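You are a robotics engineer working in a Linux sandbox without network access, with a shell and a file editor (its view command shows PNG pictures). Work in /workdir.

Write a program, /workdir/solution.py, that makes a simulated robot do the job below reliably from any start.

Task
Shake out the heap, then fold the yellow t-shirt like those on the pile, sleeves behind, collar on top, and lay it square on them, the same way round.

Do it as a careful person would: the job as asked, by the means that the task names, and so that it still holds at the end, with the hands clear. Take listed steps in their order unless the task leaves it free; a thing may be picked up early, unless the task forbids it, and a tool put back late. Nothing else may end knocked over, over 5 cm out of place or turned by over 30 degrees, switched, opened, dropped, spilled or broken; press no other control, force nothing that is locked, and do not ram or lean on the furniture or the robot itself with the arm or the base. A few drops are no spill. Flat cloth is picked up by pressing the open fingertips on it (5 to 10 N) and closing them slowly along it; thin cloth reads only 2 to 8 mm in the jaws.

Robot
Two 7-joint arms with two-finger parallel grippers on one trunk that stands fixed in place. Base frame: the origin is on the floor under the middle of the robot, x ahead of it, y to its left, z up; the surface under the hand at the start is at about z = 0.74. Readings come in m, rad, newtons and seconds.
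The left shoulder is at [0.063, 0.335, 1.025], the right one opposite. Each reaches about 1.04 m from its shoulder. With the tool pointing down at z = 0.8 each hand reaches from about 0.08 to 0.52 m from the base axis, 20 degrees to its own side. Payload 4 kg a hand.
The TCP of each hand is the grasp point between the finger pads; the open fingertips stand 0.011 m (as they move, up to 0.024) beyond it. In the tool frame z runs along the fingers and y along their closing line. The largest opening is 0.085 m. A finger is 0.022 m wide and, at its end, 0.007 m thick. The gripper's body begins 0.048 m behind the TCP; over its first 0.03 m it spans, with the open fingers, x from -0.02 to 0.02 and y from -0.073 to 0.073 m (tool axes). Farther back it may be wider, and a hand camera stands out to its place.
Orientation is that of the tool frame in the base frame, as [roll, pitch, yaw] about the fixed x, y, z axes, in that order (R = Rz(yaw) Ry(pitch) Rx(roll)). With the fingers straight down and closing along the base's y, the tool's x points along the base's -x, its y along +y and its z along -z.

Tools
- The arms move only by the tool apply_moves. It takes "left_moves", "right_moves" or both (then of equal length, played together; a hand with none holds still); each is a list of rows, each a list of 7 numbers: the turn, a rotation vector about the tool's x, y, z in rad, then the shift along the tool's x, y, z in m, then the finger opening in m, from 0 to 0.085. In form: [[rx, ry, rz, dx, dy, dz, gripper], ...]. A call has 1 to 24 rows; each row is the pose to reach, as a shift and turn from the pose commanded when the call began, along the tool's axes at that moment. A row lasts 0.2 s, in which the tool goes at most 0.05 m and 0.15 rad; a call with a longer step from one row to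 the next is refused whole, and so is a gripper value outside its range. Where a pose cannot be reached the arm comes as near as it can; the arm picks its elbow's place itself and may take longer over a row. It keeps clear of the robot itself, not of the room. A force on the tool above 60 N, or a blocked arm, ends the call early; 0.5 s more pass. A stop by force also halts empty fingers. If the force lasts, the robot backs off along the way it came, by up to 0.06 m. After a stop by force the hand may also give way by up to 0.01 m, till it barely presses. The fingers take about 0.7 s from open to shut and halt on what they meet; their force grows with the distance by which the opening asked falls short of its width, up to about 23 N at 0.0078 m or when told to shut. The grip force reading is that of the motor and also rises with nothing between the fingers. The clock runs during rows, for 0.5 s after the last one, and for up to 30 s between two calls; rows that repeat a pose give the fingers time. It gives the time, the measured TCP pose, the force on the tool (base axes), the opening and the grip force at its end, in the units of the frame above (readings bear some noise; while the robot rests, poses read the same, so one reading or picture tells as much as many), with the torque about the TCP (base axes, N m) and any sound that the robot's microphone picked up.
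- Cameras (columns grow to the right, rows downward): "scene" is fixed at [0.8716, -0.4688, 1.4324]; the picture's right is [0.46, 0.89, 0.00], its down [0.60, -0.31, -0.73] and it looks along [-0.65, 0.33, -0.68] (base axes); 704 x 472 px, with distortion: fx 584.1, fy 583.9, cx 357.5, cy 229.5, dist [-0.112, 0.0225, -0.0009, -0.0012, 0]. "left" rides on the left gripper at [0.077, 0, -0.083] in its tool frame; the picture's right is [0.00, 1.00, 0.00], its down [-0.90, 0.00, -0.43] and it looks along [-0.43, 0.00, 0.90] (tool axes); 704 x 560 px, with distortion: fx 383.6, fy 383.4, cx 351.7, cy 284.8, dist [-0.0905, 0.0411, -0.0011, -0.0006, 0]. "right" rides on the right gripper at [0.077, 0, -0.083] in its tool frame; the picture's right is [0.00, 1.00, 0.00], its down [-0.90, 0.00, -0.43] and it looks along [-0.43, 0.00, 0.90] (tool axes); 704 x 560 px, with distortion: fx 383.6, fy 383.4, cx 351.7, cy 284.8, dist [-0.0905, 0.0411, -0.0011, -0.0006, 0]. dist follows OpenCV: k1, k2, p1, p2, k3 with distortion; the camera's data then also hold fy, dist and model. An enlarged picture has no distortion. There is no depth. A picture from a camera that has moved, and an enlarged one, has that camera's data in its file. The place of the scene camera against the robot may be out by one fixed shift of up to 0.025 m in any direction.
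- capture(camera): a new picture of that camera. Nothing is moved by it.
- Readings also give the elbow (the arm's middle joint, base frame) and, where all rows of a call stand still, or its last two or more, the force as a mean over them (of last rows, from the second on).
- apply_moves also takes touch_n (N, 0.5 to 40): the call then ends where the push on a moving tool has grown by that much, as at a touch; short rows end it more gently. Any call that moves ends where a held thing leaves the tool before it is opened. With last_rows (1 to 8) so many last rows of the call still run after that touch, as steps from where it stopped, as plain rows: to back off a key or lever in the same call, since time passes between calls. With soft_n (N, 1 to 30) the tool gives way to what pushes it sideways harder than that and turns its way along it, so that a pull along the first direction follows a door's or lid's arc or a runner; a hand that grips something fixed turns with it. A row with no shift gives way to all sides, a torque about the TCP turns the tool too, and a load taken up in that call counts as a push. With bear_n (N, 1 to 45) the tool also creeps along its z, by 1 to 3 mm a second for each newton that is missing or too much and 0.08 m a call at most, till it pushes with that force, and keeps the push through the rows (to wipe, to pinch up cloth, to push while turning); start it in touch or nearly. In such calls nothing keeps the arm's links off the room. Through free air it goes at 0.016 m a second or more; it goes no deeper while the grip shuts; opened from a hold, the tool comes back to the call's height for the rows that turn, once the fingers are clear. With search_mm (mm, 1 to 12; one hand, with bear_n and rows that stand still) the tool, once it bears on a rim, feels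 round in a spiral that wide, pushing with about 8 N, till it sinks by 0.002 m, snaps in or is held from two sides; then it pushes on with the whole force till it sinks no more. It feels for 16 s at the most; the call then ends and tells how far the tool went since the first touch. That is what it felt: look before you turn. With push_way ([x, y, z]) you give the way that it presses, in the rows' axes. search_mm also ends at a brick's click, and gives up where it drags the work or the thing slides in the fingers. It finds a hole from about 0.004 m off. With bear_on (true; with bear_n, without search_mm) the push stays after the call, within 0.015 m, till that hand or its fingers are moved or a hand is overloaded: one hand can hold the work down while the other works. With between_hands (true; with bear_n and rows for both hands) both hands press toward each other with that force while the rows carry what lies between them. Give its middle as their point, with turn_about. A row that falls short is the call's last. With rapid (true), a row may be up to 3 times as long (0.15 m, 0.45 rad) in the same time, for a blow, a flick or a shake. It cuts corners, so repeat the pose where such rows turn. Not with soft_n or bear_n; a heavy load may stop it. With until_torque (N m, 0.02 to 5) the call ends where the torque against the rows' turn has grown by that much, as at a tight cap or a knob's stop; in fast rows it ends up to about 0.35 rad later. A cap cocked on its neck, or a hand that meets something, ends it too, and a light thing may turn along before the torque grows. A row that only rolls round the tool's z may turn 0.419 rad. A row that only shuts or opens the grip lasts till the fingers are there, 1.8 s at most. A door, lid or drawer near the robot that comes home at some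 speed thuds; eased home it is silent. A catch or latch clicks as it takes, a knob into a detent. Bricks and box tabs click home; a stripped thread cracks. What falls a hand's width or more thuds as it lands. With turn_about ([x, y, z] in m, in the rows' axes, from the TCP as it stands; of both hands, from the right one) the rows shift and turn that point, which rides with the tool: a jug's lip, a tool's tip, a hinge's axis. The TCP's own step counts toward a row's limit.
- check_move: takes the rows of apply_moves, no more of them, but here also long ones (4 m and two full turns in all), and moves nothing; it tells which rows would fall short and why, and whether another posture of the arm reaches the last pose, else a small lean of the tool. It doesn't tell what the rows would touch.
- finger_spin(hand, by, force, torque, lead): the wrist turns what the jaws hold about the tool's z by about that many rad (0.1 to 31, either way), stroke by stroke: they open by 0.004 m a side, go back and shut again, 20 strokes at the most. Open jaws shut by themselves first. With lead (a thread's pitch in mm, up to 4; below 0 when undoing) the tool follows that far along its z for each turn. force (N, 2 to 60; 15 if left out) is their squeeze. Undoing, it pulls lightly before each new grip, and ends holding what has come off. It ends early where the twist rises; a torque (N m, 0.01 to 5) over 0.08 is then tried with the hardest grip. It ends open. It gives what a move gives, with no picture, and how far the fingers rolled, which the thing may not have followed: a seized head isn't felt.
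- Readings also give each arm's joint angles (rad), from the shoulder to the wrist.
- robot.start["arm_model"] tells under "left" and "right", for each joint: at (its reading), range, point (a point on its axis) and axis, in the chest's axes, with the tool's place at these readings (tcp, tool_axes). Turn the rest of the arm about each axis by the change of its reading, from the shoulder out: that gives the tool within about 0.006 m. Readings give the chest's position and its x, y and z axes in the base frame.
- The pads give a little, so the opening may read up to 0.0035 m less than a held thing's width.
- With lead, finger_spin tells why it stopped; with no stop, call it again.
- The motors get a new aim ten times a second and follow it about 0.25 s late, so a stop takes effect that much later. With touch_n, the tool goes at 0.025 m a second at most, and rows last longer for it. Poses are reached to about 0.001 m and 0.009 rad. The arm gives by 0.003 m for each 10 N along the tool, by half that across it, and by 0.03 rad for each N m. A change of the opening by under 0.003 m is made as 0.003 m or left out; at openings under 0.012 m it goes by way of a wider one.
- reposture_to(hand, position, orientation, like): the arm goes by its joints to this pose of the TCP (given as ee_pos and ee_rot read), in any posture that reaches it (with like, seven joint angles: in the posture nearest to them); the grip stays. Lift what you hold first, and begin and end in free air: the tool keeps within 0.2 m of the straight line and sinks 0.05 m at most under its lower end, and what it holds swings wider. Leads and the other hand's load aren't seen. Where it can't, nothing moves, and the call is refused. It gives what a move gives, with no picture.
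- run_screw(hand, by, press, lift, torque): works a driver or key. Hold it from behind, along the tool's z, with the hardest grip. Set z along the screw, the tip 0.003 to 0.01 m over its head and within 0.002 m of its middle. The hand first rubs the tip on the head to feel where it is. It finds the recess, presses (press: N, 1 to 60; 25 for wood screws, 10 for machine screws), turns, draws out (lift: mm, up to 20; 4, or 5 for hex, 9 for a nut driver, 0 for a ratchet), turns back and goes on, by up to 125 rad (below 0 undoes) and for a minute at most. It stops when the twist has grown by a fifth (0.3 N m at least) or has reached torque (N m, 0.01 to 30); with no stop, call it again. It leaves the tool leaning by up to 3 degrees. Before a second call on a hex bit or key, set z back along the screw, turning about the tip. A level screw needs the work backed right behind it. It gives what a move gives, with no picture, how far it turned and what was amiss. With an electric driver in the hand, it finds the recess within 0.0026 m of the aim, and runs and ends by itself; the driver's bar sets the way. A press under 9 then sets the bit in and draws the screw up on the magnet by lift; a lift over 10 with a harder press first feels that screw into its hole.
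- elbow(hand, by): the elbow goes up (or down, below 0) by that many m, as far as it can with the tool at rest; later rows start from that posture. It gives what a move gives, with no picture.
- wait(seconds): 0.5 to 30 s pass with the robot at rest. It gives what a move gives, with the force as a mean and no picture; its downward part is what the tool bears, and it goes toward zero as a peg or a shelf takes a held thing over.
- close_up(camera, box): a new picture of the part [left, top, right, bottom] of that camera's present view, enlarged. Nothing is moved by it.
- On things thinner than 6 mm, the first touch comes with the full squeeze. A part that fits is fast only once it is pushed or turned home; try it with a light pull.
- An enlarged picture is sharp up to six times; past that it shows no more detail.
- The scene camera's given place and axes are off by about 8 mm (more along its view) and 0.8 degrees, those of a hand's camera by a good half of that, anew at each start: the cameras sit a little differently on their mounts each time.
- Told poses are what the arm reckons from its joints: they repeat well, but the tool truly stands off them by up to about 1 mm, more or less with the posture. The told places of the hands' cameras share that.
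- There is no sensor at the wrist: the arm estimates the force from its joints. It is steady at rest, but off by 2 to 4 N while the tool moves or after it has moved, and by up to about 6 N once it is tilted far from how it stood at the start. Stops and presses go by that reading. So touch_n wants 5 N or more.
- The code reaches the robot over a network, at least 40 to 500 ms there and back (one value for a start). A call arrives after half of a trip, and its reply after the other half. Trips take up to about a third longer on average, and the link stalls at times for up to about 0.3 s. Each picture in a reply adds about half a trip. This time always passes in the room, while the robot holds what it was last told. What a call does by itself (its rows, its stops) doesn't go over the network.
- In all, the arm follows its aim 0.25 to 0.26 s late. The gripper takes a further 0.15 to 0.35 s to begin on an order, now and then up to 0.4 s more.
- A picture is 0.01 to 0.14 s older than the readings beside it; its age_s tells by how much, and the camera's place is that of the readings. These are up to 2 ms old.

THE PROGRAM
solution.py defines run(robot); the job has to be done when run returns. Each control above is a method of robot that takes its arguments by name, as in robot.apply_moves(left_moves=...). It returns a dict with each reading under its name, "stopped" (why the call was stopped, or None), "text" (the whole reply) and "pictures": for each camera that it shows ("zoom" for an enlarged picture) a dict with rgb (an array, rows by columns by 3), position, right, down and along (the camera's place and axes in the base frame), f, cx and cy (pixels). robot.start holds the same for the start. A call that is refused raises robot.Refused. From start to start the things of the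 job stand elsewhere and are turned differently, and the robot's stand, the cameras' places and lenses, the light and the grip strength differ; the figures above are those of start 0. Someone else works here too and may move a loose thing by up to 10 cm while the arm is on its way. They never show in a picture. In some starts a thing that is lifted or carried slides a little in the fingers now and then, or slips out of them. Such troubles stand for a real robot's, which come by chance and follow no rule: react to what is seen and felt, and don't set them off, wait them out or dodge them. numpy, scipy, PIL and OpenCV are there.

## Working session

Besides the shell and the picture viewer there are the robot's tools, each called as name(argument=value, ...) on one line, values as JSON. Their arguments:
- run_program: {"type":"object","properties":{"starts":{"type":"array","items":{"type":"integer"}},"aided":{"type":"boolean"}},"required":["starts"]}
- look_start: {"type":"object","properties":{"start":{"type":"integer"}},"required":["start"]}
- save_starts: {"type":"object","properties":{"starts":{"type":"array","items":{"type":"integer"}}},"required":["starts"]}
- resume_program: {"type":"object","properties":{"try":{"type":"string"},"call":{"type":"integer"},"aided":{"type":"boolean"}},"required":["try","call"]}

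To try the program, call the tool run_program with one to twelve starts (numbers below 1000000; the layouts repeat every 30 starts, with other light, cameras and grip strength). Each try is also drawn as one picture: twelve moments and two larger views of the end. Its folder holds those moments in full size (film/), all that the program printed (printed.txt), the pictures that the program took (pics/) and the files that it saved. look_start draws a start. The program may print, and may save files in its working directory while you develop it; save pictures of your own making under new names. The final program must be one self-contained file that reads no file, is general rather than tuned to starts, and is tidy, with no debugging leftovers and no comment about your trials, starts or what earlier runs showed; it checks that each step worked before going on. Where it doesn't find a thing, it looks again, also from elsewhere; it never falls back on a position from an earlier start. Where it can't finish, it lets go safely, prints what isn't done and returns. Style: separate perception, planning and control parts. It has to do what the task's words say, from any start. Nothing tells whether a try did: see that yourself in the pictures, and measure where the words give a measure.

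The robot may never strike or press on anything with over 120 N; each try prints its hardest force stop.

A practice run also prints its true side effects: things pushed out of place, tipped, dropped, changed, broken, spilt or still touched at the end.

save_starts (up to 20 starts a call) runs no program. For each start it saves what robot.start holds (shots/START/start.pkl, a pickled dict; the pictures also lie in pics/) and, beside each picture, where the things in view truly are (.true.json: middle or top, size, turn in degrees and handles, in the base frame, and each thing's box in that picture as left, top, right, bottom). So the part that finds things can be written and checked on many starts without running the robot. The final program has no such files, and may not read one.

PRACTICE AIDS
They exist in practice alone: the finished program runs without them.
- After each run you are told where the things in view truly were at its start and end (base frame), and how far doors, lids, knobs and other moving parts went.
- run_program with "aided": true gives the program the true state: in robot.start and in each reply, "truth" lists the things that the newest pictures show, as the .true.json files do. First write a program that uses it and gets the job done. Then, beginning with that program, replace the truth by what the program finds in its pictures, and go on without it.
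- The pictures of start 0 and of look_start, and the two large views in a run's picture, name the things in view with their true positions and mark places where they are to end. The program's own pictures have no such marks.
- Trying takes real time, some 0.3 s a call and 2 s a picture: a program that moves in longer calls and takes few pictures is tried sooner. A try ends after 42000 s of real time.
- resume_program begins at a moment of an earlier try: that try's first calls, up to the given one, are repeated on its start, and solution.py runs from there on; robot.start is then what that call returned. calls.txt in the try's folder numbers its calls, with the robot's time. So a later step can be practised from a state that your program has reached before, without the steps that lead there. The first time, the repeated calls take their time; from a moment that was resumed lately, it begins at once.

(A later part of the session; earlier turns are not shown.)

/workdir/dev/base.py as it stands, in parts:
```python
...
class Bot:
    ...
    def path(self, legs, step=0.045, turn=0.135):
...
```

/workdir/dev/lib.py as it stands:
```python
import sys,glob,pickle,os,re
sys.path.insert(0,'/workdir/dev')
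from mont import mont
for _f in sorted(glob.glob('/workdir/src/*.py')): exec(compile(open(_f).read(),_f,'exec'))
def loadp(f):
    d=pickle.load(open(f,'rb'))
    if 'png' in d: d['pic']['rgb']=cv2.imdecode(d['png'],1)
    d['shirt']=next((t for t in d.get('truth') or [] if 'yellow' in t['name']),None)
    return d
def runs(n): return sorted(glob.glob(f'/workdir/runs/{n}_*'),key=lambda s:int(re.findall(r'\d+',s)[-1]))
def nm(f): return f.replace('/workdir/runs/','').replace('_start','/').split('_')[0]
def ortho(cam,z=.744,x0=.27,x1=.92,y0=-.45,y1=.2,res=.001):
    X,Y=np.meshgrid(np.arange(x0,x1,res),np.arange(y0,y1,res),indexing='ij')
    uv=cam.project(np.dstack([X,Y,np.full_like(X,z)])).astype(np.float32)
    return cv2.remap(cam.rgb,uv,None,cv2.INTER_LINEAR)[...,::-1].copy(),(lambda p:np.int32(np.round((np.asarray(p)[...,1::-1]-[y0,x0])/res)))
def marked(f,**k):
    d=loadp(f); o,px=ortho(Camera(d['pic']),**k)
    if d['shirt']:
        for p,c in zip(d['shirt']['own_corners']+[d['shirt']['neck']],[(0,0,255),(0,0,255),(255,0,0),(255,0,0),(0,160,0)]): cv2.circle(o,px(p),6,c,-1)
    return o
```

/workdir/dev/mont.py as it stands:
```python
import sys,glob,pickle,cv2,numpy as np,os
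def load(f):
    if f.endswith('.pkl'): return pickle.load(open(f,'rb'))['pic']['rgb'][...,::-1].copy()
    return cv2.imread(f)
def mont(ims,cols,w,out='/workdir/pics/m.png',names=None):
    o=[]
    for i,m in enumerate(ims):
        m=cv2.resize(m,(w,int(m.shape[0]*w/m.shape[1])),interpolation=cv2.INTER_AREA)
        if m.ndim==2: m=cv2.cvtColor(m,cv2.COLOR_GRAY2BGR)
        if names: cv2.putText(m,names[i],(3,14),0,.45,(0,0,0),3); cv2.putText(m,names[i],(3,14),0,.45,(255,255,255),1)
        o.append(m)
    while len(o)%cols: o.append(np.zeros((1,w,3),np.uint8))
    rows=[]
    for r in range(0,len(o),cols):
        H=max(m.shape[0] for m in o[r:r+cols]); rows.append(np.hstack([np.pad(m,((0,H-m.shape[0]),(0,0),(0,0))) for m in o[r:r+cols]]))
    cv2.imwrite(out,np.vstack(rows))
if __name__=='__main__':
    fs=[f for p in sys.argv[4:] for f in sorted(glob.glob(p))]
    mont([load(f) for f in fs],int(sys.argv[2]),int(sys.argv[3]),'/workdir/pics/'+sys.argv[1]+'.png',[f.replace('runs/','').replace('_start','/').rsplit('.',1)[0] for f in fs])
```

View /workdir/runs/017_start8/film.png

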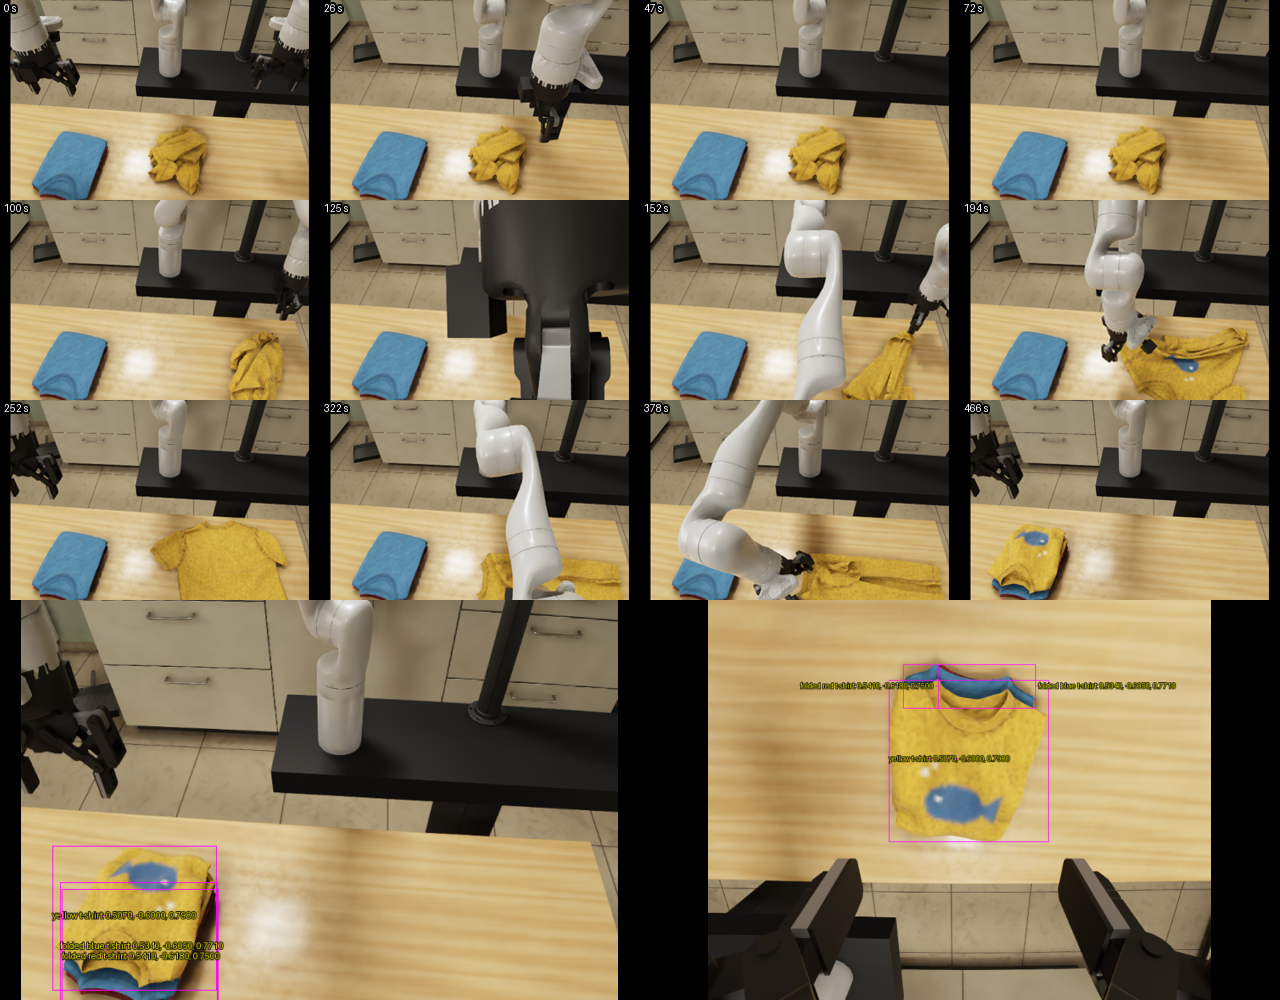

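```bash
cd /workdir; cat > /tmp/a.py <<'E'
import sys; sys.path.insert(0,'/workdir/dev')
from lib import *
ims=[];names=[]
for k,ns in ((1,(101,114,127)),(8,(100,113,126)),(5,(100,113,126)),(17,(252,265,277)),(3,(124,137,150)),(4,(223,236,248))):
    for n in ns:
        f=glob.glob(f'runs/017_start{k}/s{n}*')[0]; ims.append(marked(f,x0=.28,x1=.85,y0=-.38,y1=-.08)); names.append(nm(f))
mont(ims,9,210,names=names)
E
python3 /tmp/a.py
```

```text
(no output)
```

View /workdir/pics/m.png

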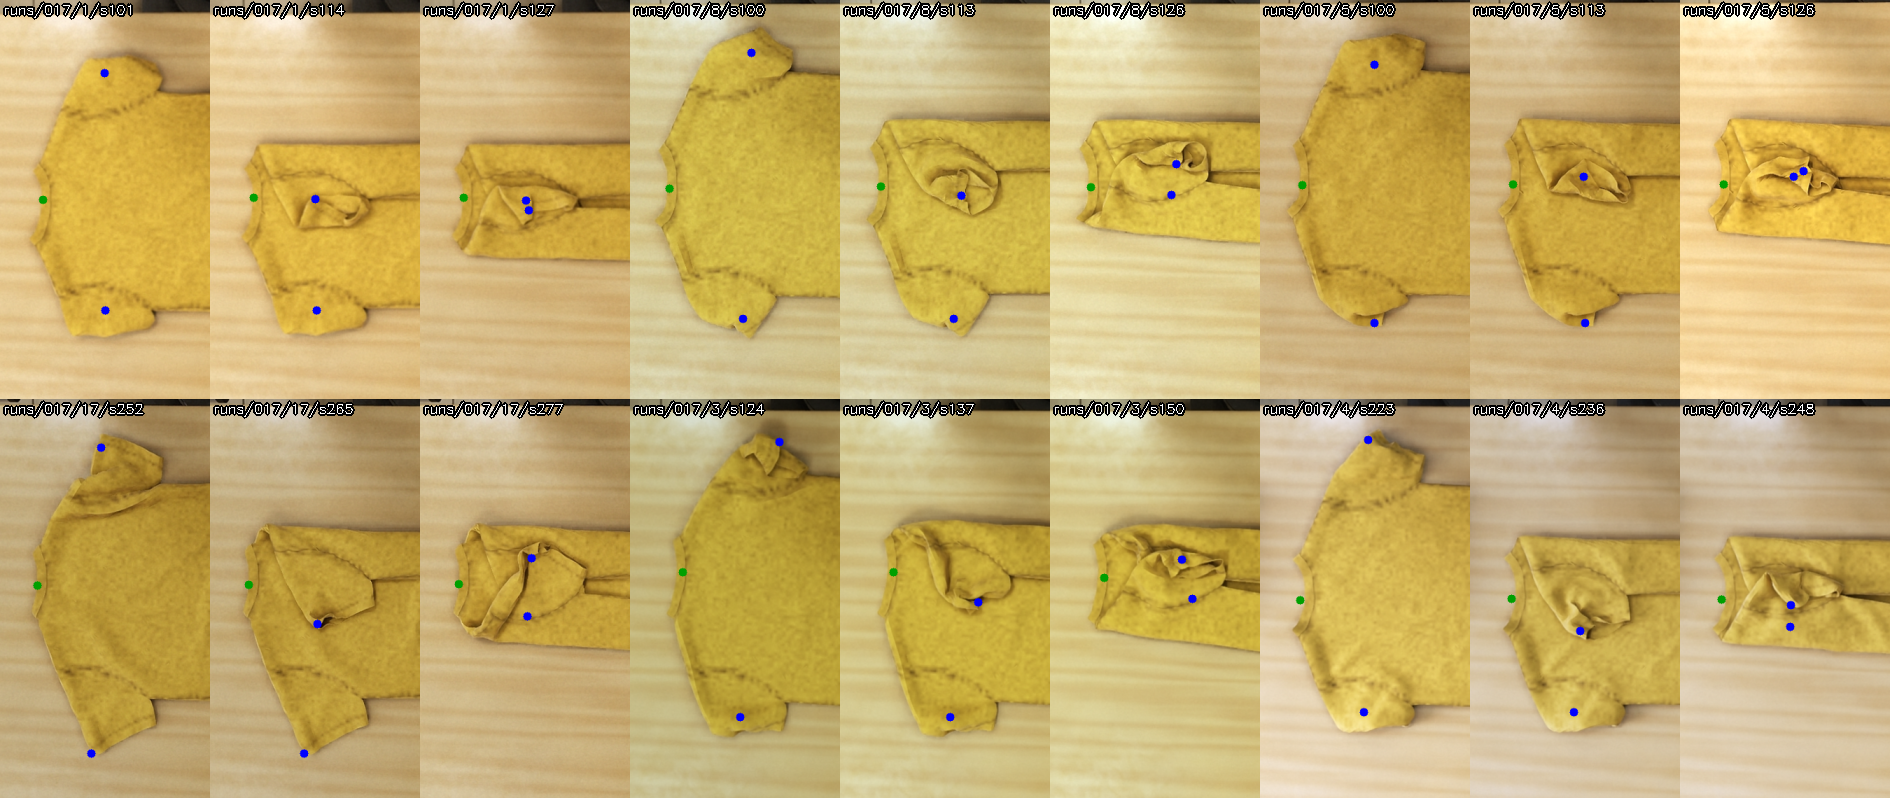

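```bash
cd /workdir && ls && ls src dev runs | head -100 && wc -l src/*.py && cat src/00_head.py src/10_camera.py
```

```text
__pycache__
dev
pics
runs
shots
solution.py
src
start0
dev:
base.py
e1.py
e2.py
e3.py
e4.py
e5.py
fake.py
fin.py
fk.py
lib.py
mk.sh
mont.py
piles.npy
seq.py
show.py
spy.py
starts.py
t.py

runs:
002_start1
003_start0
004_start0
004_start1
004_start13
004_start2
004_start7
004_start9
005_start0
005_start1
005_start10
005_start12
005_start13
005_start16
005_start2
005_start3
005_start4
005_start5
005_start7
005_start9
006_start10
007_start10
008_start10
009_start10
010_start10
011_start10
012_start10
013_start10
014_start10
015_start10
016_start10
017_start0
017_start1
017_start12
017_start13
017_start17
017_start2
017_start3
017_start4
017_start5
017_start7
017_start8
017_start9

src:
00_head.py
10_camera.py
15_things.py
30_arms.py
40_moves.py
50_motion.py
55_hands.py
60_job.py
   43 src/00_head.py
  108 src/10_camera.py
  199 src/15_things.py
  178 src/30_arms.py
  159 src/40_moves.py
   91 src/50_motion.py
  146 src/55_hands.py
  149 src/60_job.py
 1073 total
import itertools
from functools import partial

import cv2
import numpy as np
from scipy.optimize import least_squares
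from scipy.spatial import cKDTree
from scipy.spatial.transform import Rotation

HANDS = ("left", "right")
SIDE = {"left": 1.0, "right": -1.0}
OPEN = 0.085
rad = np.radians


def unit(v):
    v = np.asarray(v, float)
    return v / (np.linalg.norm(v, axis=-1, keepdims=True) + 1e-12)


def way(angle):
    return np.array([np.cos(angle), np.sin(angle)])


def angle_of(v):
    return np.arctan2(v[..., 1], v[..., 0])


def wrap(angle):
    return (angle + np.pi) % (2 * np.pi) - np.pi


def normal(v):
    """v turned a quarter turn anticlockwise."""
    return np.array([-v[1], v[0]])


def dist(a, b):
    return np.linalg.norm(np.asarray(a, float) - b, axis=-1)


def turn_between(a, b, axis):
    return np.arctan2((np.cross(a, b) * axis).sum(-1), (a * b).sum(-1))


# ---------------------------------------------------------------- perception


class Camera:
    """One picture with the geometry of its camera, set right by `mount`: turn, shift and focal gain."""

    def __init__(self, pic, mount=np.zeros(7)):
        told = np.column_stack([pic["right"], pic["down"], pic["along"]])
        self.rgb = np.asarray(pic["rgb"])
        self.place = pic["position"] + told @ mount[3:6]
        self.axes = told @ Rotation.from_rotvec(mount[:3]).as_matrix()
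        self.focal = np.array([pic["f"], pic.get("fy", pic["f"])]) * (1 + mount[6])
        self.centre = np.array([pic["cx"], pic["cy"]], float)
        self.lens = np.asarray(pic.get("dist", np.zeros(5)), float)

    def project(self, points):
        q = (np.asarray(points, float) - self.place) @ self.axes
        x, y = np.moveaxis(q[..., :2] / np.maximum(q[..., 2:], 1e-3), -1, 0)
        k1, k2, p1, p2, k3 = self.lens
        r2 = np.minimum(x * x + y * y, 4.0)
        gain = 1 + r2 * (k1 + r2 * (k2 + r2 * k3))
        bent = [x * gain + 2 * p1 * x * y + p2 * (r2 + 2 * x * x),
                y * gain + 2 * p2 * x * y + p1 * (r2 + 2 * y * y)]
        return np.stack(bent, -1) * self.focal + self.centre

    def rays(self, pixels):
        bent = (np.asarray(pixels, float) - self.centre) / self.focal
        flat = cv2.undistortPoints(bent.reshape(-1, 1, 2), np.eye(3), self.lens).reshape(-1, 2)
        return unit(np.column_stack([flat, np.ones(len(flat))]) @ self.axes.T)


def fit_mount(pictures):
    """How a hand camera sits off its told place, from pictures of one still scene at several poses."""
    sift = cv2.SIFT_create(1500, contrastThreshold=0.012)
    features = [sift.detectAndCompute(cv2.cvtColor(pic["rgb"], cv2.COLOR_RGB2GRAY), None) for pic in pictures]
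    spread = np.array([0.008, 0.008, 0.008, 0.005, 0.005, 0.007, 0.005])

    def ray_gaps(mount, first, second, pixels):
        one, two = Camera(pictures[first], mount), Camera(pictures[second], mount)
        a, b, base = one.rays(pixels[:, 0]), two.rays(pixels[:, 1]), unit(two.place - one.place)
        across_a, across_b = np.cross(base, a), np.cross(base, b)
        return one.focal[0] * (across_a * b).sum(1) / np.hypot(dist(across_a, 0), dist(across_b, 0))

    pairs = []
    for first, second in itertools.combinations(range(len(pictures)), 2):
        (spots_a, codes_a), (spots_b, codes_b) = features[first], features[second]
        if min(len(spots_a), len(spots_b)) < 10:
            continue
        pixels = [(spots_a[best.queryIdx].pt, spots_b[best.trainIdx].pt)
                  for best, other in cv2.BFMatcher().knnMatch(codes_a, codes_b, k=2)
                  if best.distance < 0.75 * other.distance]
        if pixels:
            pairs.append((first, second, np.array(pixels)))

    mount = np.zeros(7)
    for width in (6.0, 2.0, 0.7):
        def residuals(scaled):
            gaps = [ray_gaps(scaled * spread, *pair) / width for pair in pairs]
            return np.concatenate([g / np.sqrt(1 + g * g) for g in gaps] + [scaled])

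        mount = least_squares(residuals, mount / spread).x * spread
    return mount


class TopView:
    """A picture redrawn as a map of a level plane: rows run along x, columns along y."""

    ORIGIN = np.array([0.15, -0.90])
    SIZE = np.array([0.95, 1.25])
    CELL = 0.0015

    def __init__(self, camera, z):
        rows, cols = (self.SIZE / self.CELL).astype(int)
        self.xy = self.ORIGIN + self.CELL * np.moveaxis(np.mgrid[:rows, :cols], 0, -1)
        uv = camera.project(np.dstack([self.xy, np.full((rows, cols), z)])).astype(np.float32)
        self.rgb = cv2.remap(camera.rgb, uv, None, cv2.INTER_LINEAR)
        self.seen = ((uv > 1) & (uv < np.array(camera.rgb.shape[1::-1]) - 2)).all(-1)
        red, green, blue = np.moveaxis(np.log(cv2.GaussianBlur(np.float32(self.rgb), (0, 0), 0.8) + 6), -1, 0)
        lit = self.seen & (green > np.log(35))
        self.warmth = np.where(lit, red - blue, 0)
        self.warm, self.blue = self.warmth > 0.25, self.warmth < -0.25
        self.yellowness = np.where(self.warm, 2 * green - red - blue, 0)

    def yellow(self):
        """What is clearly more yellow than the wood, which fills most of the view."""
        return self.yellowness > (np.median(self.yellowness[self.warm]) + 0.22 if self.warm.any() else np.inf)

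    def inside(self, outline):
        cells = np.int32(np.round((outline - self.ORIGIN) / self.CELL))[:, ::-1]
        return cv2.fillPoly(np.zeros(self.seen.shape, np.uint8), [cells.copy()], 1) > 0

    def area(self, mask):
        return mask.sum() * self.CELL ** 2

    def largest(self, mask):
        """Outline, in base x, y, of the largest patch of a mask; None if there is none."""
        mask = cv2.morphologyEx(np.uint8(mask), cv2.MORPH_OPEN, np.ones((3, 3)))
        mask = cv2.morphologyEx(mask, cv2.MORPH_CLOSE, np.ones((5, 5)))
        outlines, _ = cv2.findContours(mask, cv2.RETR_EXTERNAL, cv2.CHAIN_APPROX_NONE)
        best = max(outlines, key=cv2.contourArea, default=None)
        if best is None or cv2.contourArea(best) * self.CELL ** 2 < 0.004:
            return None
        return self.ORIGIN + self.CELL * best[:, 0, ::-1]

    def shows_whole(self, outline):
        return self.seen[cv2.dilate(np.uint8(self.inside(outline)), np.ones((7, 7))) > 0].all()
```

```bash
cd /workdir && cat src/15_things.py
```

```text
class Frame:
    """A shirt's own axes on the table: v runs towards the collar, u across."""

    def __init__(self, origin, angle):
        self.origin = np.asarray(origin, float)
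        self.angle = angle
        self.v = way(angle)
        self.u = -normal(self.v)

    def to_table(self, uv):
        return self.origin + np.asarray(uv, float) @ [self.u, self.v]

    def to_own(self, xy):
        return (np.asarray(xy, float) - self.origin) @ np.transpose([self.u, self.v])


class Box(Frame):
    """The rectangle round a folded shirt, with its origin in the middle."""

    def __init__(self, outline, angle):
        super().__init__((0, 0), angle)
        own = self.to_own(outline)
        self.origin = self.to_table((own.min(0) + own.max(0)) / 2)
        self.size = np.ptp(own, axis=0)
        self.width, self.length = self.size
        self.outline = outline

    def beyond(self, xy):
        """How far points lie outside the rectangle; below zero inside it."""
        return (np.abs(self.to_own(xy)) - self.size / 2).max(-1)


def edge_angle(outline, near=0.0):
    """The direction, within an eighth of a turn of `near`, that an outline's edges follow or cross."""
    chords = angle_of(np.roll(outline, -20, 0) - np.roll(outline, 20, 0))
    angle = np.angle(np.exp(4j * chords).sum()) / 4
    for _ in range(3):
        off = wrap(4 * (chords - angle)) / 4
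        angle += np.average(off, weights=np.exp(-(off / rad(8)) ** 2) + 1e-9)
    return near + wrap(4 * (angle - near)) / 4


def find_pile(view):
    """The top shirt of the pile. Its collar is at the end that fills its rectangle less."""
    outline = view.largest(view.blue & (view.xy[..., 1] < 0))
    if outline is None or np.ptp(outline, axis=0).min() < 0.12:
        return None
    boxes = [Box(outline, edge_angle(outline) + k * np.pi / 2) for k in range(4)]

    def hollow(box):
        u, v = box.to_own(outline).T
        return box.length / 2 - v[(v > 0) & (np.abs(u) < 0.42 * box.width)].mean()

    return max((box for box in boxes if box.length >= box.width), key=hollow)


def find_table_corner(view, inner):
    """x of the table's near edge and y of its left edge: where the wood ends, going out from a point on it."""
    row, col = ((inner - view.ORIGIN) / view.CELL).astype(int)

    def reach(profile):
        profile = np.minimum(profile, np.median(view.warmth[view.warm]))
        drop = np.convolve(profile, np.repeat([-0.2, 0.2], 5), "valid")
        first = np.argmax(drop > 0.06)
        return view.CELL * (first + drop[first:first + 10].argmax() + 5)

    return inner + [-reach(np.median(view.warmth[row::-1, col - 100:col + 130], 1)),
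                    reach(np.median(view.warmth[row - 100:row + 150, col:], 0))]


def find_bare_spot(view, corner):
    """A spot on the near left part of the table that is far from the shirt."""
    free = cv2.distanceTransform(np.uint8(cv2.blur(np.float32(view.yellow()), (7, 7)) < 0.5), cv2.DIST_L2, 3)
    free[dist(view.xy, corner + [0.25, -0.25]) > 0.15] = -1
    return view.xy.reshape(-1, 2)[free.argmax()]


class Table:
    """The free part of the table: its height, its near left corner and the pile that bounds it on the right."""

    def __init__(self, z, corner, pile, pile_height):
        self.z, self.pile, self.pile_height = z, pile, pile_height
        self.near, self.left = corner

    def free_width(self):
        return self.left - self.pile.outline[:, 1].max()

    def level_under(self, points):
        """Height of the one surface, table or pile, that lies under all these points; None at an edge."""
        beyond = self.pile.beyond(points)
        if beyond.max() < -0.012:
            return self.pile_height
        on_table = points[:, 0].min() > self.near and points[:, 1].max() < self.left
        return 0.0 if on_table and beyond.min() > 0.025 else None


class Cloth:
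    """The shirt as one view shows it. The print on its chest tells which side is up."""

    def __init__(self, view, outline):
        mask = view.inside(outline)
        self.view, self.outline = view, outline
        self.corners = cv2.approxPolyDP(cv2.convexHull(np.float32(outline)), 0.006, True)[:, 0].astype(float)
        self.spans = sorted(itertools.combinations(self.corners, 2), key=lambda pair: -dist(*pair))
        self.area = view.area(mask)
        self.middle = view.xy[mask].mean(0)
        self.shows_print = view.area(mask & view.blue) > 2e-4


def find_cloth(view, pile):
    outline = view.largest(view.yellow())
    if outline is None:
        return None
    patch = view.inside(outline)
    hull = view.inside(cv2.convexHull(np.float32(outline))[:, 0])
    chest_print = cv2.dilate(np.uint8(view.blue & (pile.beyond(view.xy) > 0.03)), np.ones((5, 5))) > 0
    return Cloth(view, view.largest(patch | hull & chest_print))


class Pattern:
    """The outline that the shirt should have at some stage, in its own frame, whose origin is mid-hem."""

    FLAT_SIDE = np.array([(0, 0), (0.162, 0), (0.162, 0.262), (0.205, 0.258), (0.243, 0.342), (0.145, 0.395),
                          (0.055, 0.423), (0.042, 0.434), (0, 0.424)])
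    HALF_WIDTH, HALF_SPAN, LENGTH, SHOULDER_LINE = 0.162, 0.243, 0.434, 0.412

    def __init__(self, plus_side=FLAT_SIDE, minus_side=FLAT_SIDE):
        corners = np.vstack([plus_side, np.multiply(minus_side, [-1, 1])[::-1]])
        run = np.r_[0, np.cumsum(dist(corners[1:], corners[:-1]))]
        self.points = np.column_stack([np.interp(np.arange(0, run[-1], 0.004), run, c) for c in corners.T])
        on_sleeve = np.clip((np.abs(self.points) - [0.12, 0.2]).min(1) / 0.05, 0, 1)
        self.allowed = 0.022 + 0.03 * on_sleeve

    @classmethod
    def folded_side(cls, crease):
        return np.vstack([(0, 0), crease, cls.FLAT_SIDE[-3:]])

    def fit(self, outline, angle):
        """The frame, near the given angle, that best lays the pattern on an outline, and the misfit (1: passable)."""
        outline = outline[::2]
        frame = Frame(outline.mean(0) - Frame((0, 0), angle).to_table(self.points.mean(0)), angle)
        on_pattern, on_outline = cKDTree(self.points), cKDTree(outline)
        for softness in np.geomspace(2.0, 0.3, 20):
            placed = frame.to_table(self.points)
            index = np.r_[np.arange(len(placed)), on_pattern.query(frame.to_own(outline))[1]]
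            seen = np.vstack([outline[on_outline.query(placed)[1]], outline])
            misfit = dist(placed[index], seen) / self.allowed[index]
            weights = self.allowed[index] ** -2 / (1 + (misfit / softness) ** 2)
            own, seen = self.points[index] @ [1, 1j], seen @ [1, 1j]
            own_middle, seen_middle = np.average(own, weights=weights), np.average(seen, weights=weights)
            turn = np.angle((weights * (seen - seen_middle) * np.conj(own - own_middle)).sum())
            origin = seen_middle - own_middle * np.exp(1j * turn)
            frame = Frame((origin.real, origin.imag), turn + np.pi / 2)
        return frame, np.percentile(misfit, 99)


class Chord(Frame):
    """The line between two corners of the shirt, with its origin in the middle; v points into the cloth."""

    def __init__(self, first, second, inner):
        across = normal(second - first)
        super().__init__((first + second) / 2, angle_of(across * np.sign(across @ (inner - first))))
        self.width = dist(first, second)


def find_hem(cloth):
    """The hem, if it lies straight with both corners out and the body's sides run square from them."""
    tree = cKDTree(cloth.outline)
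    steps = np.linspace(0, 1, 16)[:, None]

    def stray(start, end):
        return np.sqrt(np.mean(tree.query(start + steps * (end - start))[0] ** 2))

    def misfit(hem):
        ends = hem.to_table([[hem.width / 2, 0], [-hem.width / 2, 0]])
        sides = [min(stray(end, end + 0.17 * way(hem.angle + a)) + 0.012 * abs(a) for a in rad(np.arange(-24, 25, 3)))
                 for end in ends]
        return stray(*ends) + np.mean(sides) + 0.15 * abs(hem.width - 2 * Pattern.HALF_WIDTH)

    hems = [Chord(a, b, cloth.middle) for a, b in cloth.spans if 0.26 < dist(a, b) < 0.37]
    best = min(hems, key=misfit, default=None)
    LOG("hem", best and misfit(best), cloth.area)
    return best if best and cloth.area > 0.075 and misfit(best) < 0.018 else None


def is_folded(cloth, box, pile):
    """Whether the shirt fills a rectangle of about the pile's size, chest up."""
    return cloth.shows_print and cloth.area > 0.8 * box.size.prod() and np.abs(box.size - pile.size).max() < TUNE["size"]


def lies_square(cloth, pile):
    """Whether the shirt's edges follow those of the pile, and the pile is still where it was."""
    own = pile.to_own(cloth.outline)
    overhangs = np.array([own.max(0), -own.min(0)]) - pile.size / 2
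    astray = cloth.view.area(cloth.view.blue & (pile.beyond(cloth.view.xy) > 0.025))
    LOG("FINAL", overhangs, np.ptp(own, axis=0), astray)
    return np.abs(overhangs).max() < TUNE["final"] and np.abs(overhangs.sum(0)).max() < TUNE["final"] and astray < 3e-4
```

```bash
cd /workdir && cat src/30_arms.py
```

```text
# ---------------------------------------------------------------- planning

SHOULDER = {hand: np.array([0.06, 0.33 * SIDE[hand], 1.025]) for hand in HANDS}
UPPER_ARM, FOREARM, HAND_LENGTH = 0.421, 0.314, 0.309
FULL_REACH = 1.04
FOLDING_ANGLE = rad(-92)
UP = np.array([0, 0, 1.0, 0, 0, 0])
TUNE = dict(hem=0.003, top=0.008, length=0.023, rise=0.7, lead=0.95, misfit=1.15, size=0.05, final=0.2, attempts=4)


def pose(point, heading, lean=(0.0, 0.0)):
    """A hand pose: TCP, the lean of the fingers from straight down, the side its camera is on."""
    return np.array([*point, *lean, heading], float)


def tool_axes(q):
    q = np.asarray(q, float)
    lean = dist(q[..., 3:5], 0)[..., None]
    z = np.concatenate([q[..., 3:5] * np.sinc(lean / np.pi), -np.cos(lean)], -1)
    level = np.stack([np.cos(q[..., 5]), np.sin(q[..., 5]), 0 * q[..., 5]], -1)
    x = level - (z - [0, 0, 1]) * (level * z).sum(-1, keepdims=True) / (1 + np.cos(lean))
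    return np.stack([x, np.cross(z, x), z], -1)


def fingertip_reach(opening):
    """How far the fingertips stand beyond the TCP at this opening."""
    return np.sqrt(0.0571 ** 2 - (opening / 2 - 0.005) ** 2) - 0.0329


def drawn_back(q, back, up):
    """Poses moved back along their fingers, and up."""
    return q + np.concatenate([-back * tool_axes(q)[..., 2], 0 * q[..., 3:]], -1) + up * UP


class ArmShape:
    """The arm, elbow up, at an array of poses: balls that cover it and the strain on its joints."""

    HAND_BALLS = np.array([[0, 0, 0, 0.025], [0, 0.045, -0.06, 0.028], [0, -0.045, -0.06, 0.028],
                           [0.077, 0, -0.095, 0.032], [0.055, 0, -0.17, 0.04], [0, 0, -0.11, 0.05],
                           [0, 0, -0.16, 0.05], [0, 0, -0.21, 0.05], [0, 0, -0.26, 0.055],
                           [0, 0, -HAND_LENGTH, 0.06]])
    LINK = np.linspace(0.2, 1, 5)[:, None]
    RADII = np.r_[HAND_BALLS[:, 3], 0.055 + 0.03 * LINK[:, 0], 0.06 + 0.025 * LINK[:, 0]]

    def __init__(self, hand, poses):
        axes, shoulder = tool_axes(poses), SHOULDER[hand]
        wrist = poses[..., :3] - HAND_LENGTH * axes[..., 2]
        span = dist(wrist, shoulder)
        out = unit(wrist - shoulder)
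        up = unit([0, 0, 1] - out * out[..., 2:])
        held = np.clip(span, 0.15, UPPER_ARM + FOREARM - 0.002)[..., None]
        along = (held ** 2 + UPPER_ARM ** 2 - FOREARM ** 2) / (2 * held)
        elbow = shoulder + along * out + np.sqrt(UPPER_ARM ** 2 - along ** 2) * up
        upper, fore, level = unit(elbow - shoulder), unit(wrist - elbow), np.cross(up, out)
        hinge = unit(np.cross(fore, axes[..., 2]))
        twist = angle_of(out) - poses[..., 5]
        twist += wrap(turn_between(-hinge, axes[..., 1], axes[..., 2]) - twist)
        joints = [-SIDE[hand] * angle_of(out), turn_between(UP[:3], upper, level), 0 * span,
                  turn_between(upper, fore, level), SIDE[hand] * turn_between(level, hinge, fore),
                  turn_between(fore, axes[..., 2], hinge), SIDE[hand] * twist]
        self.joints = np.stack(joints, -1)
        self.strain = np.maximum(0, np.concatenate(
            [10 * (span - 0.715), rad(10) - joints[1], joints[3] - rad(135), np.abs(joints[4]) - rad(130),
             joints[5] - rad(108), rad(15) - joints[5], np.abs(twist) - rad(150)], -1))
        links = [end[..., None, :] + self.LINK * (elbow - end)[..., None, :] for end in (wrist, shoulder)]
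        on_hand = poses[..., None, :3] + self.HAND_BALLS[:, :3] @ axes.swapaxes(-1, -2)
        self.balls = np.concatenate([on_hand, *links], -2)

    def crowding(self, other):
        """By how much the two arms come closer than they should."""
        a, b = self.balls, other.balls.swapaxes(-1, -2)
        squares = (a * a).sum(-1, keepdims=True) + (b * b).sum(-2, keepdims=True) - 2 * a @ b
        gaps = np.sqrt(np.abs(squares)) - self.RADII[:, None] - self.RADII
        return np.linalg.norm(np.maximum(0, 0.038 - gaps), axis=(-1, -2))


class Grip:
    """A pinch that takes up `tab` of the cloth at a point of its edge, closing along the angle `inward`.

    With a `tilt` the fingers point into the cloth, so that the outer one scoops along the table.
    """

    MARGIN = 0.008

    def __init__(self, edge, inward, tab=0.024, tilt=rad(6), slack=rad(15), height=0.0):
        self.inward, self.tilt, self.slack, self.height = inward, tilt, slack, height
        self.gap = tab + self.MARGIN
        self.held = edge + tab * way(inward)
        self.fingertips = np.array([self.held, self.held - self.gap * way(inward)])


class Track:
    """A grip and the way it then takes the cloth, which at first lies from it towards the angle `body`.

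    A stop is x, y, height, the cloth's turn about the vertical and its pitch: 0 lying, pi / 2 hanging,
    pi turned over. The hand spins and leans along with the cloth, and ends with the given `tilt`.
    """

    def __init__(self, grip, body, stops, tilt=rad(30)):
        self.grip = grip
        stops = np.vstack([[*grip.held, 0, 0, 0], stops])
        self.points, turn, pitch = stops[:, :3], stops[:, 3], stops[:, 4]
        skew = wrap(grip.inward - body)
        self.spins = turn - 2 * skew * pitch / np.pi
        pointing = np.cos(skew) * np.cos(pitch) * way(body + turn) + np.sin(skew) * normal(way(body + turn))
        self.leans = (np.linspace(grip.tilt, tilt, len(stops)) * pointing).T


class Plan:
    """Poses that follow the hands' tracks with as little extra lean and spin as reach and clearance allow."""

    def __init__(self, tracks, table_z):
        self.tracks, self.table_z = tracks, table_z
        self.shape = (len(tracks), len(tracks["right"].points), 3)
        fits = [(self.fit(headings, upright), headings) for upright in (False, True)
                for headings in itertools.product(*map(self.headings, tracks))]
        fit, headings = min(fits, key=lambda item: item[0].cost)
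        poses = self.build(fit.x[None], headings)
        self.poses = {hand: q[0] for hand, q in poses.items()}
        self.cost, self.fault = fit.cost, self.faults(poses).max()
        self.onward = unit(np.diff(tracks["right"].points[:, :2], axis=0)[-1])

    def fit(self, headings, upright):
        """Searches from the tracks' own leans or from upright hands, with soft limits first."""
        extras = np.zeros(self.shape)
        for k, track in enumerate(self.tracks.values()):
            closing = way(track.grip.inward + track.spins)
            extras[k, :, :2] -= upright * np.sum(track.leans.T * [closing, normal(closing)], 1).T
        for stiffness in (2.0, 12.0):
            def slopes(x):
                values = self.residuals(x + 1e-4 * np.eye(len(x) + 1, len(x)), headings, stiffness)
                return (values[:-1] - values[-1]).T / 1e-4

            fit = least_squares(lambda x: self.residuals(x[None], headings, stiffness)[0], extras.ravel(), slopes,
                                max_nfev=30, ftol=1e-3)
            extras = fit.x
        return fit

    def headings(self, hand):
        """The headings, half a turn apart, with which a hand can make its pinch."""
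        track = self.tracks[hand]
        outward = angle_of(track.points[:, :2] - SHOULDER[hand][:2]) - track.spins
        middle = (outward.min() + outward.max()) / 2
        offs = sorted((wrap(track.grip.inward + s * np.pi / 2 - middle) for s in (1, -1)), key=abs)
        return middle + np.array(offs if abs(offs[1]) + np.ptp(outward) / 2 < rad(165) else offs[:1])

    def build(self, extras, headings):
        """Poses for a batch of extras: per hand and stop, lean along and across the closing line, and spin."""
        poses = {}
        for k, (hand, track) in enumerate(self.tracks.items()):
            along, across, spin = np.moveaxis(extras.reshape(-1, *self.shape)[:, k], -1, 0)
            closing = way(track.grip.inward + track.spins + spin)
            q = np.zeros(spin.shape + (6,))
            q[..., 3:5] = track.leans + np.moveaxis(along * closing + across * normal(closing), 0, -1)
            q[..., 5] = headings[k] + track.spins + spin
            q[..., :3] = track.points + [0, 0, self.table_z] - fingertip_reach(0) * tool_axes(q)[..., 2]
            poses[hand] = q
        return poses

    @staticmethod
    def faults(poses):
        shapes = [ArmShape(hand, np.hstack([q, (q[:, 1:] + q[:, :-1]) / 2, drawn_back(q[:, -1:], 0.06, 0.04)]))
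                  for hand, q in poses.items()]
        found = [shape.strain for shape in shapes]
        found += [np.maximum(0, dist(q[:, [0, -1], 3:5], 0) - rad([38, 50])) for q in poses.values()]
        if len(shapes) == 2:
            found.append(10 * shapes[0].crowding(shapes[1]))
        return np.hstack(found)

    def residuals(self, extras, headings, stiffness):
        terms = [stiffness * self.faults(self.build(extras, headings)), 0.25 * extras]
        for k, track in enumerate(self.tracks.values()):
            extra = extras.reshape(-1, *self.shape)[:, k]
            terms += [extra[:, 0] * [1.2, 2.5, 0.3 / track.grip.slack], 4 * np.minimum(extra[:, 0, :1], 0),
                      extra[:, -1] * [0.5, 0.6, 0.8], 0.6 * np.diff(extra, axis=1).reshape(len(extra), -1)]
        return np.hstack(terms)
```

```bash
cd /workdir && cat src/40_moves.py
```

```text
class Move:
    """One handling of the shirt: up to the stop numbered `top`, a shake there, and down at `pace` a row."""

    FAULT_LIMIT = 0.13

    def __init__(self, tracks, top, pace, shake=0.0):
        self.tracks, self.top, self.pace, self.shake = tracks, top, pace, shake

    def plan(self, table):
        """The easiest way for the hands to share the tracks; None if they can't make this move."""
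        if any(table.level_under(track.grip.fingertips) is None for track in self.tracks):
            return None
        orders = itertools.permutations(HANDS) if len(self.tracks) == 2 else [("right",)]
        plans = [Plan(dict(zip(hands, self.tracks)), table.z) for hands in orders]
        LOG("plans", *[np.array([p.cost, p.fault]) for p in plans])
        return min((plan for plan in plans if plan.fault < self.FAULT_LIMIT), key=lambda plan: plan.cost, default=None)


def tip_grip(cloth, tip, tab=0.028, height=0.0):
    nearby = cloth.outline[dist(cloth.outline, tip) < 0.045].mean(0)
    return Grip(tip, angle_of(unit(nearby - tip) + 0.5 * unit(cloth.middle - tip)), tab, slack=rad(40), height=height)


def corner_grip(outline, outward, tab, tilt):
    reach = outline @ outward
    corner = outline[reach > reach.max() - 0.004].mean(0)
    return Grip(corner + outward * (reach.max() - corner @ outward), angle_of(-outward), tab, tilt)


def trail_line(table):
    return np.array([table.near, table.left]) + [[0.57, -0.405], [0.1, -0.125]]


def trail(grip, table):
    """Shakes the shirt from one hand and draws it out along the table, so that its lowest tip lies apart."""
    start, end = trail_line(table)
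    descent = [[*(start + share * (end - start)), height, 0, 0]
               for share, height in ((0, 0.56), (0.2, 0.31), (0.6, 0.12), (1, 0.02))]
    return Move([Track(grip, grip.inward, [[*grip.held, 0.25, 0, 0], *descent], tilt=0)], 2, 0.044, shake=0.08)


def trails(cloth, away_from, table, height=0.0):
    """Trails by each tip, the farthest first, and lastly by the middle."""
    for tip in sorted(cloth.corners, key=lambda corner: -dist(corner, away_from)):
        yield trail(tip_grip(cloth, tip, 0.028 if cloth.area > 0.045 else 0.042, height), table)
    yield trail(Grip(cloth.middle - [0, 0.016], np.pi / 2, 0.04, tilt=0), table)


def lay(grips, body, flip, width, end, heading, hang, shake):
    """Hangs the shirt from both hands and lays it down behind them as they go along `heading` to `end`."""
    middle = (grips[0].held + grips[1].held) / 2
    turn = wrap(heading - body - (0 if flip else np.pi))
    start = end - (hang + 0.03) * way(heading)
    tracks = []
    for grip in grips:
        aside = [way(angle_of(grip.held - middle) + share * turn) * width / 2 for share in (0.5, 1)]
        stops = [[*(grip.held + 0.03 * way(body)), 0.1, 0, 1.0],
                 [*((middle + start) / 2 + aside[0]), 0.95 * hang, turn / 2, np.pi / 2]]
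        for share, height, laid in ((0, hang + 0.05, 0), (0.2, 0.65 * hang, 0.2), (0.6, 0.22 * hang, 0.5), (1, 0.008, 1)):
            pitch = np.pi / 2 * (1 + (laid if flip else -laid))
            stops.append([*(start + share * (end - start) + aside[1]), height, turn, pitch])
        tracks.append(Track(grip, body, stops))
    return Move(tracks, 3, 0.04, shake)


def spread(grips, body, hang, table):
    """Shakes the shirt from both hands and lays it towards the robot, whichever side up comes easier."""
    end = np.array([table.near + 0.09, table.left - min(table.free_width() / 2, 0.28)])
    return lay(grips, body, np.cos(body) < 0, dist(grips[0].held, grips[1].held), end, np.pi, hang, shake=0.06)


def tip_spreads(cloth, table):
    for a, b in cloth.spans[:3]:
        across = normal(b - a) * np.sign(normal(b - a)[0])
        yield spread([tip_grip(cloth, a), tip_grip(cloth, b)], angle_of(across), 0.30, table)


def shoulder_spreads(cloth, table):
    """Spreads by the shoulders, for a shirt that was spread by a sleeve and the opposite corner of its hem.

    The other sleeve is then the tip that lies farthest out, and the shoulders lie between the two.
    """
    ends = [max(cloth.corners, key=lambda corner: corner @ [-0.6, side]) for side in (1, -1)]
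    sleeves = max(itertools.product(ends, cloth.corners), key=lambda pair: dist(*pair) + pair[1][0])
    chord = Chord(*sleeves, cloth.middle)
    u, v = chord.to_own(cloth.outline).T
    for half in (min(0.145, 0.42 * chord.width), 0.22 * chord.width):
        edges = [chord.to_table([at, v[np.abs(u - at) < 0.004].min()]) for at in (half, -half)]
        yield spread([Grip(edge, chord.angle, 0.028) for edge in edges], chord.angle, 0.38, table)


def hem_lays(hem, face_up, table, shake):
    """Lays the shirt face down across the folding place or, where that is too far a turn, half way to it."""
    grips = [Grip(hem.to_table([side * (hem.width / 2 - 0.014), 0]), hem.angle, 0.022) for side in (1, -1)]
    heading = FOLDING_ANGLE + np.pi
    if abs(wrap(heading - hem.angle - (0 if face_up else np.pi))) < rad(125):
        margin = np.clip((table.free_width() - Pattern.LENGTH) / 2, 0.015, 0.048)
        end = np.array([table.near + Pattern.HALF_SPAN + 0.03, table.left - margin - 0.022])
        yield lay(grips, hem.angle, face_up, min(hem.width - 0.01, 0.29), end, heading, 0.39, shake)
    yield spread(grips, hem.angle, 0.39, table)


def fold(grips, crease_point, over, land, rise):
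    """Takes the grips in an arc across a crease, in the direction `over`, to their mirror places."""
    tracks = []
    for grip in grips:
        radius = (crease_point - grip.held) @ over
        stops = [[*(grip.held + over * radius * (1 - np.cos(a))), rise * radius * np.sin(a) + land * a / np.pi, 0, a]
                 for a in np.linspace(0, np.pi, 7)[1:]]
        tracks.append(Track(grip, angle_of(over), stops))
    return Move(tracks, 3, 0.035)


def side_crease(pile):
    """The ends of a side's crease, a little inside the pile's width because folded cloth bulges."""
    return np.array([(pile.width / 2 - TUNE["hem"], 0), (pile.width / 2 - TUNE["top"], Pattern.SHOULDER_LINE)])


def side_fold(cloth, frame, pile, side):
    """Folds one side over the back, by the hem's corner and the sleeve's tip."""
    u, v = (frame.to_own(cloth.outline) * [side, 1]).T
    edges = [(u[(v > 0.015) & (v < 0.04)].max(), 0.02), (u.max() - 0.006, v[u > u.max() - 0.022].mean())]
    crease = frame.to_table(side_crease(pile) * [side, 1])
    over = side * normal(unit(crease[1] - crease[0]))
    grips = [Grip(edge, angle_of(over)) for edge in frame.to_table(np.multiply(edges, [side, 1]))]
    return fold(grips, crease[0], over, 0.014, 0.85)


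def cross_fold(cloth, frame, pile):
    """Folds the collar's half over the hem's, by the shoulders."""
    grips = [corner_grip(cloth.outline, unit(frame.v + side * frame.u), 0.03, rad(15)) for side in (1, -1)]
    crease = frame.to_own(cloth.outline)[:, 1].max() - pile.length - TUNE["length"]
    return fold(grips, frame.to_table([0, crease]), -frame.v, 0.025, TUNE["rise"])


def carry(box, table):
    """Lifts the folded shirt by its creased end, sets its collar's end on the pile's and lowers the rest."""
    pile, top = table.pile, table.pile_height
    turn = wrap(pile.angle - box.angle)
    grips = [corner_grip(box.outline, unit(side * box.u - box.v), 0.035, rad(20)) for side in (1, -1)]
    held = box.to_own([grip.held for grip in grips])
    hang = box.length / 2 - held[:, 1].mean()
    midway = Frame((box.to_table([0, 0.6 * hang]) + pile.to_table([0, hang])) / 2, box.angle + turn / 2)

    leads = np.linspace(TUNE["lead"] * hang, 0.5 * hang, 40)
    farthest = [dist(np.c_[pile.to_table(held + [0, lead]), [table.z + top + hang] * 2], SHOULDER["left"]).min()
                for lead in leads]
    lead = leads[np.argmax(np.less(farthest, FULL_REACH))]
    shift = min(0.0, lead - 0.8 * hang)
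    LOG("carry", held, hang, lead, shift, farthest[0])
    course = [(box, 0.15 * hang, 0.5 * hang, 0, 0.7), (box, 0.6 * hang, hang + 0.03, 0, np.pi / 2),
              (midway, 0, top + hang + 0.05, turn / 2, np.pi / 2), (pile, lead, top + hang + 0.045, turn, np.pi / 2),
              (pile, min(lead, 0.87 * hang), top + hang - 0.012, turn, np.pi / 2),
              (pile, 0.45 * hang + shift, top + 0.6 * hang, turn, 1.0),
              (pile, 0.12 * hang + shift, top + 0.28 * hang, turn, 0.5), (pile, shift, top + 0.013, turn, 0)]
    return Move([Track(grip, box.angle, [[*frame.to_table(own + [0, ahead]), *rest] for frame, ahead, *rest in course])
                 for grip, own in zip(grips, held)], 4, 0.03)
```

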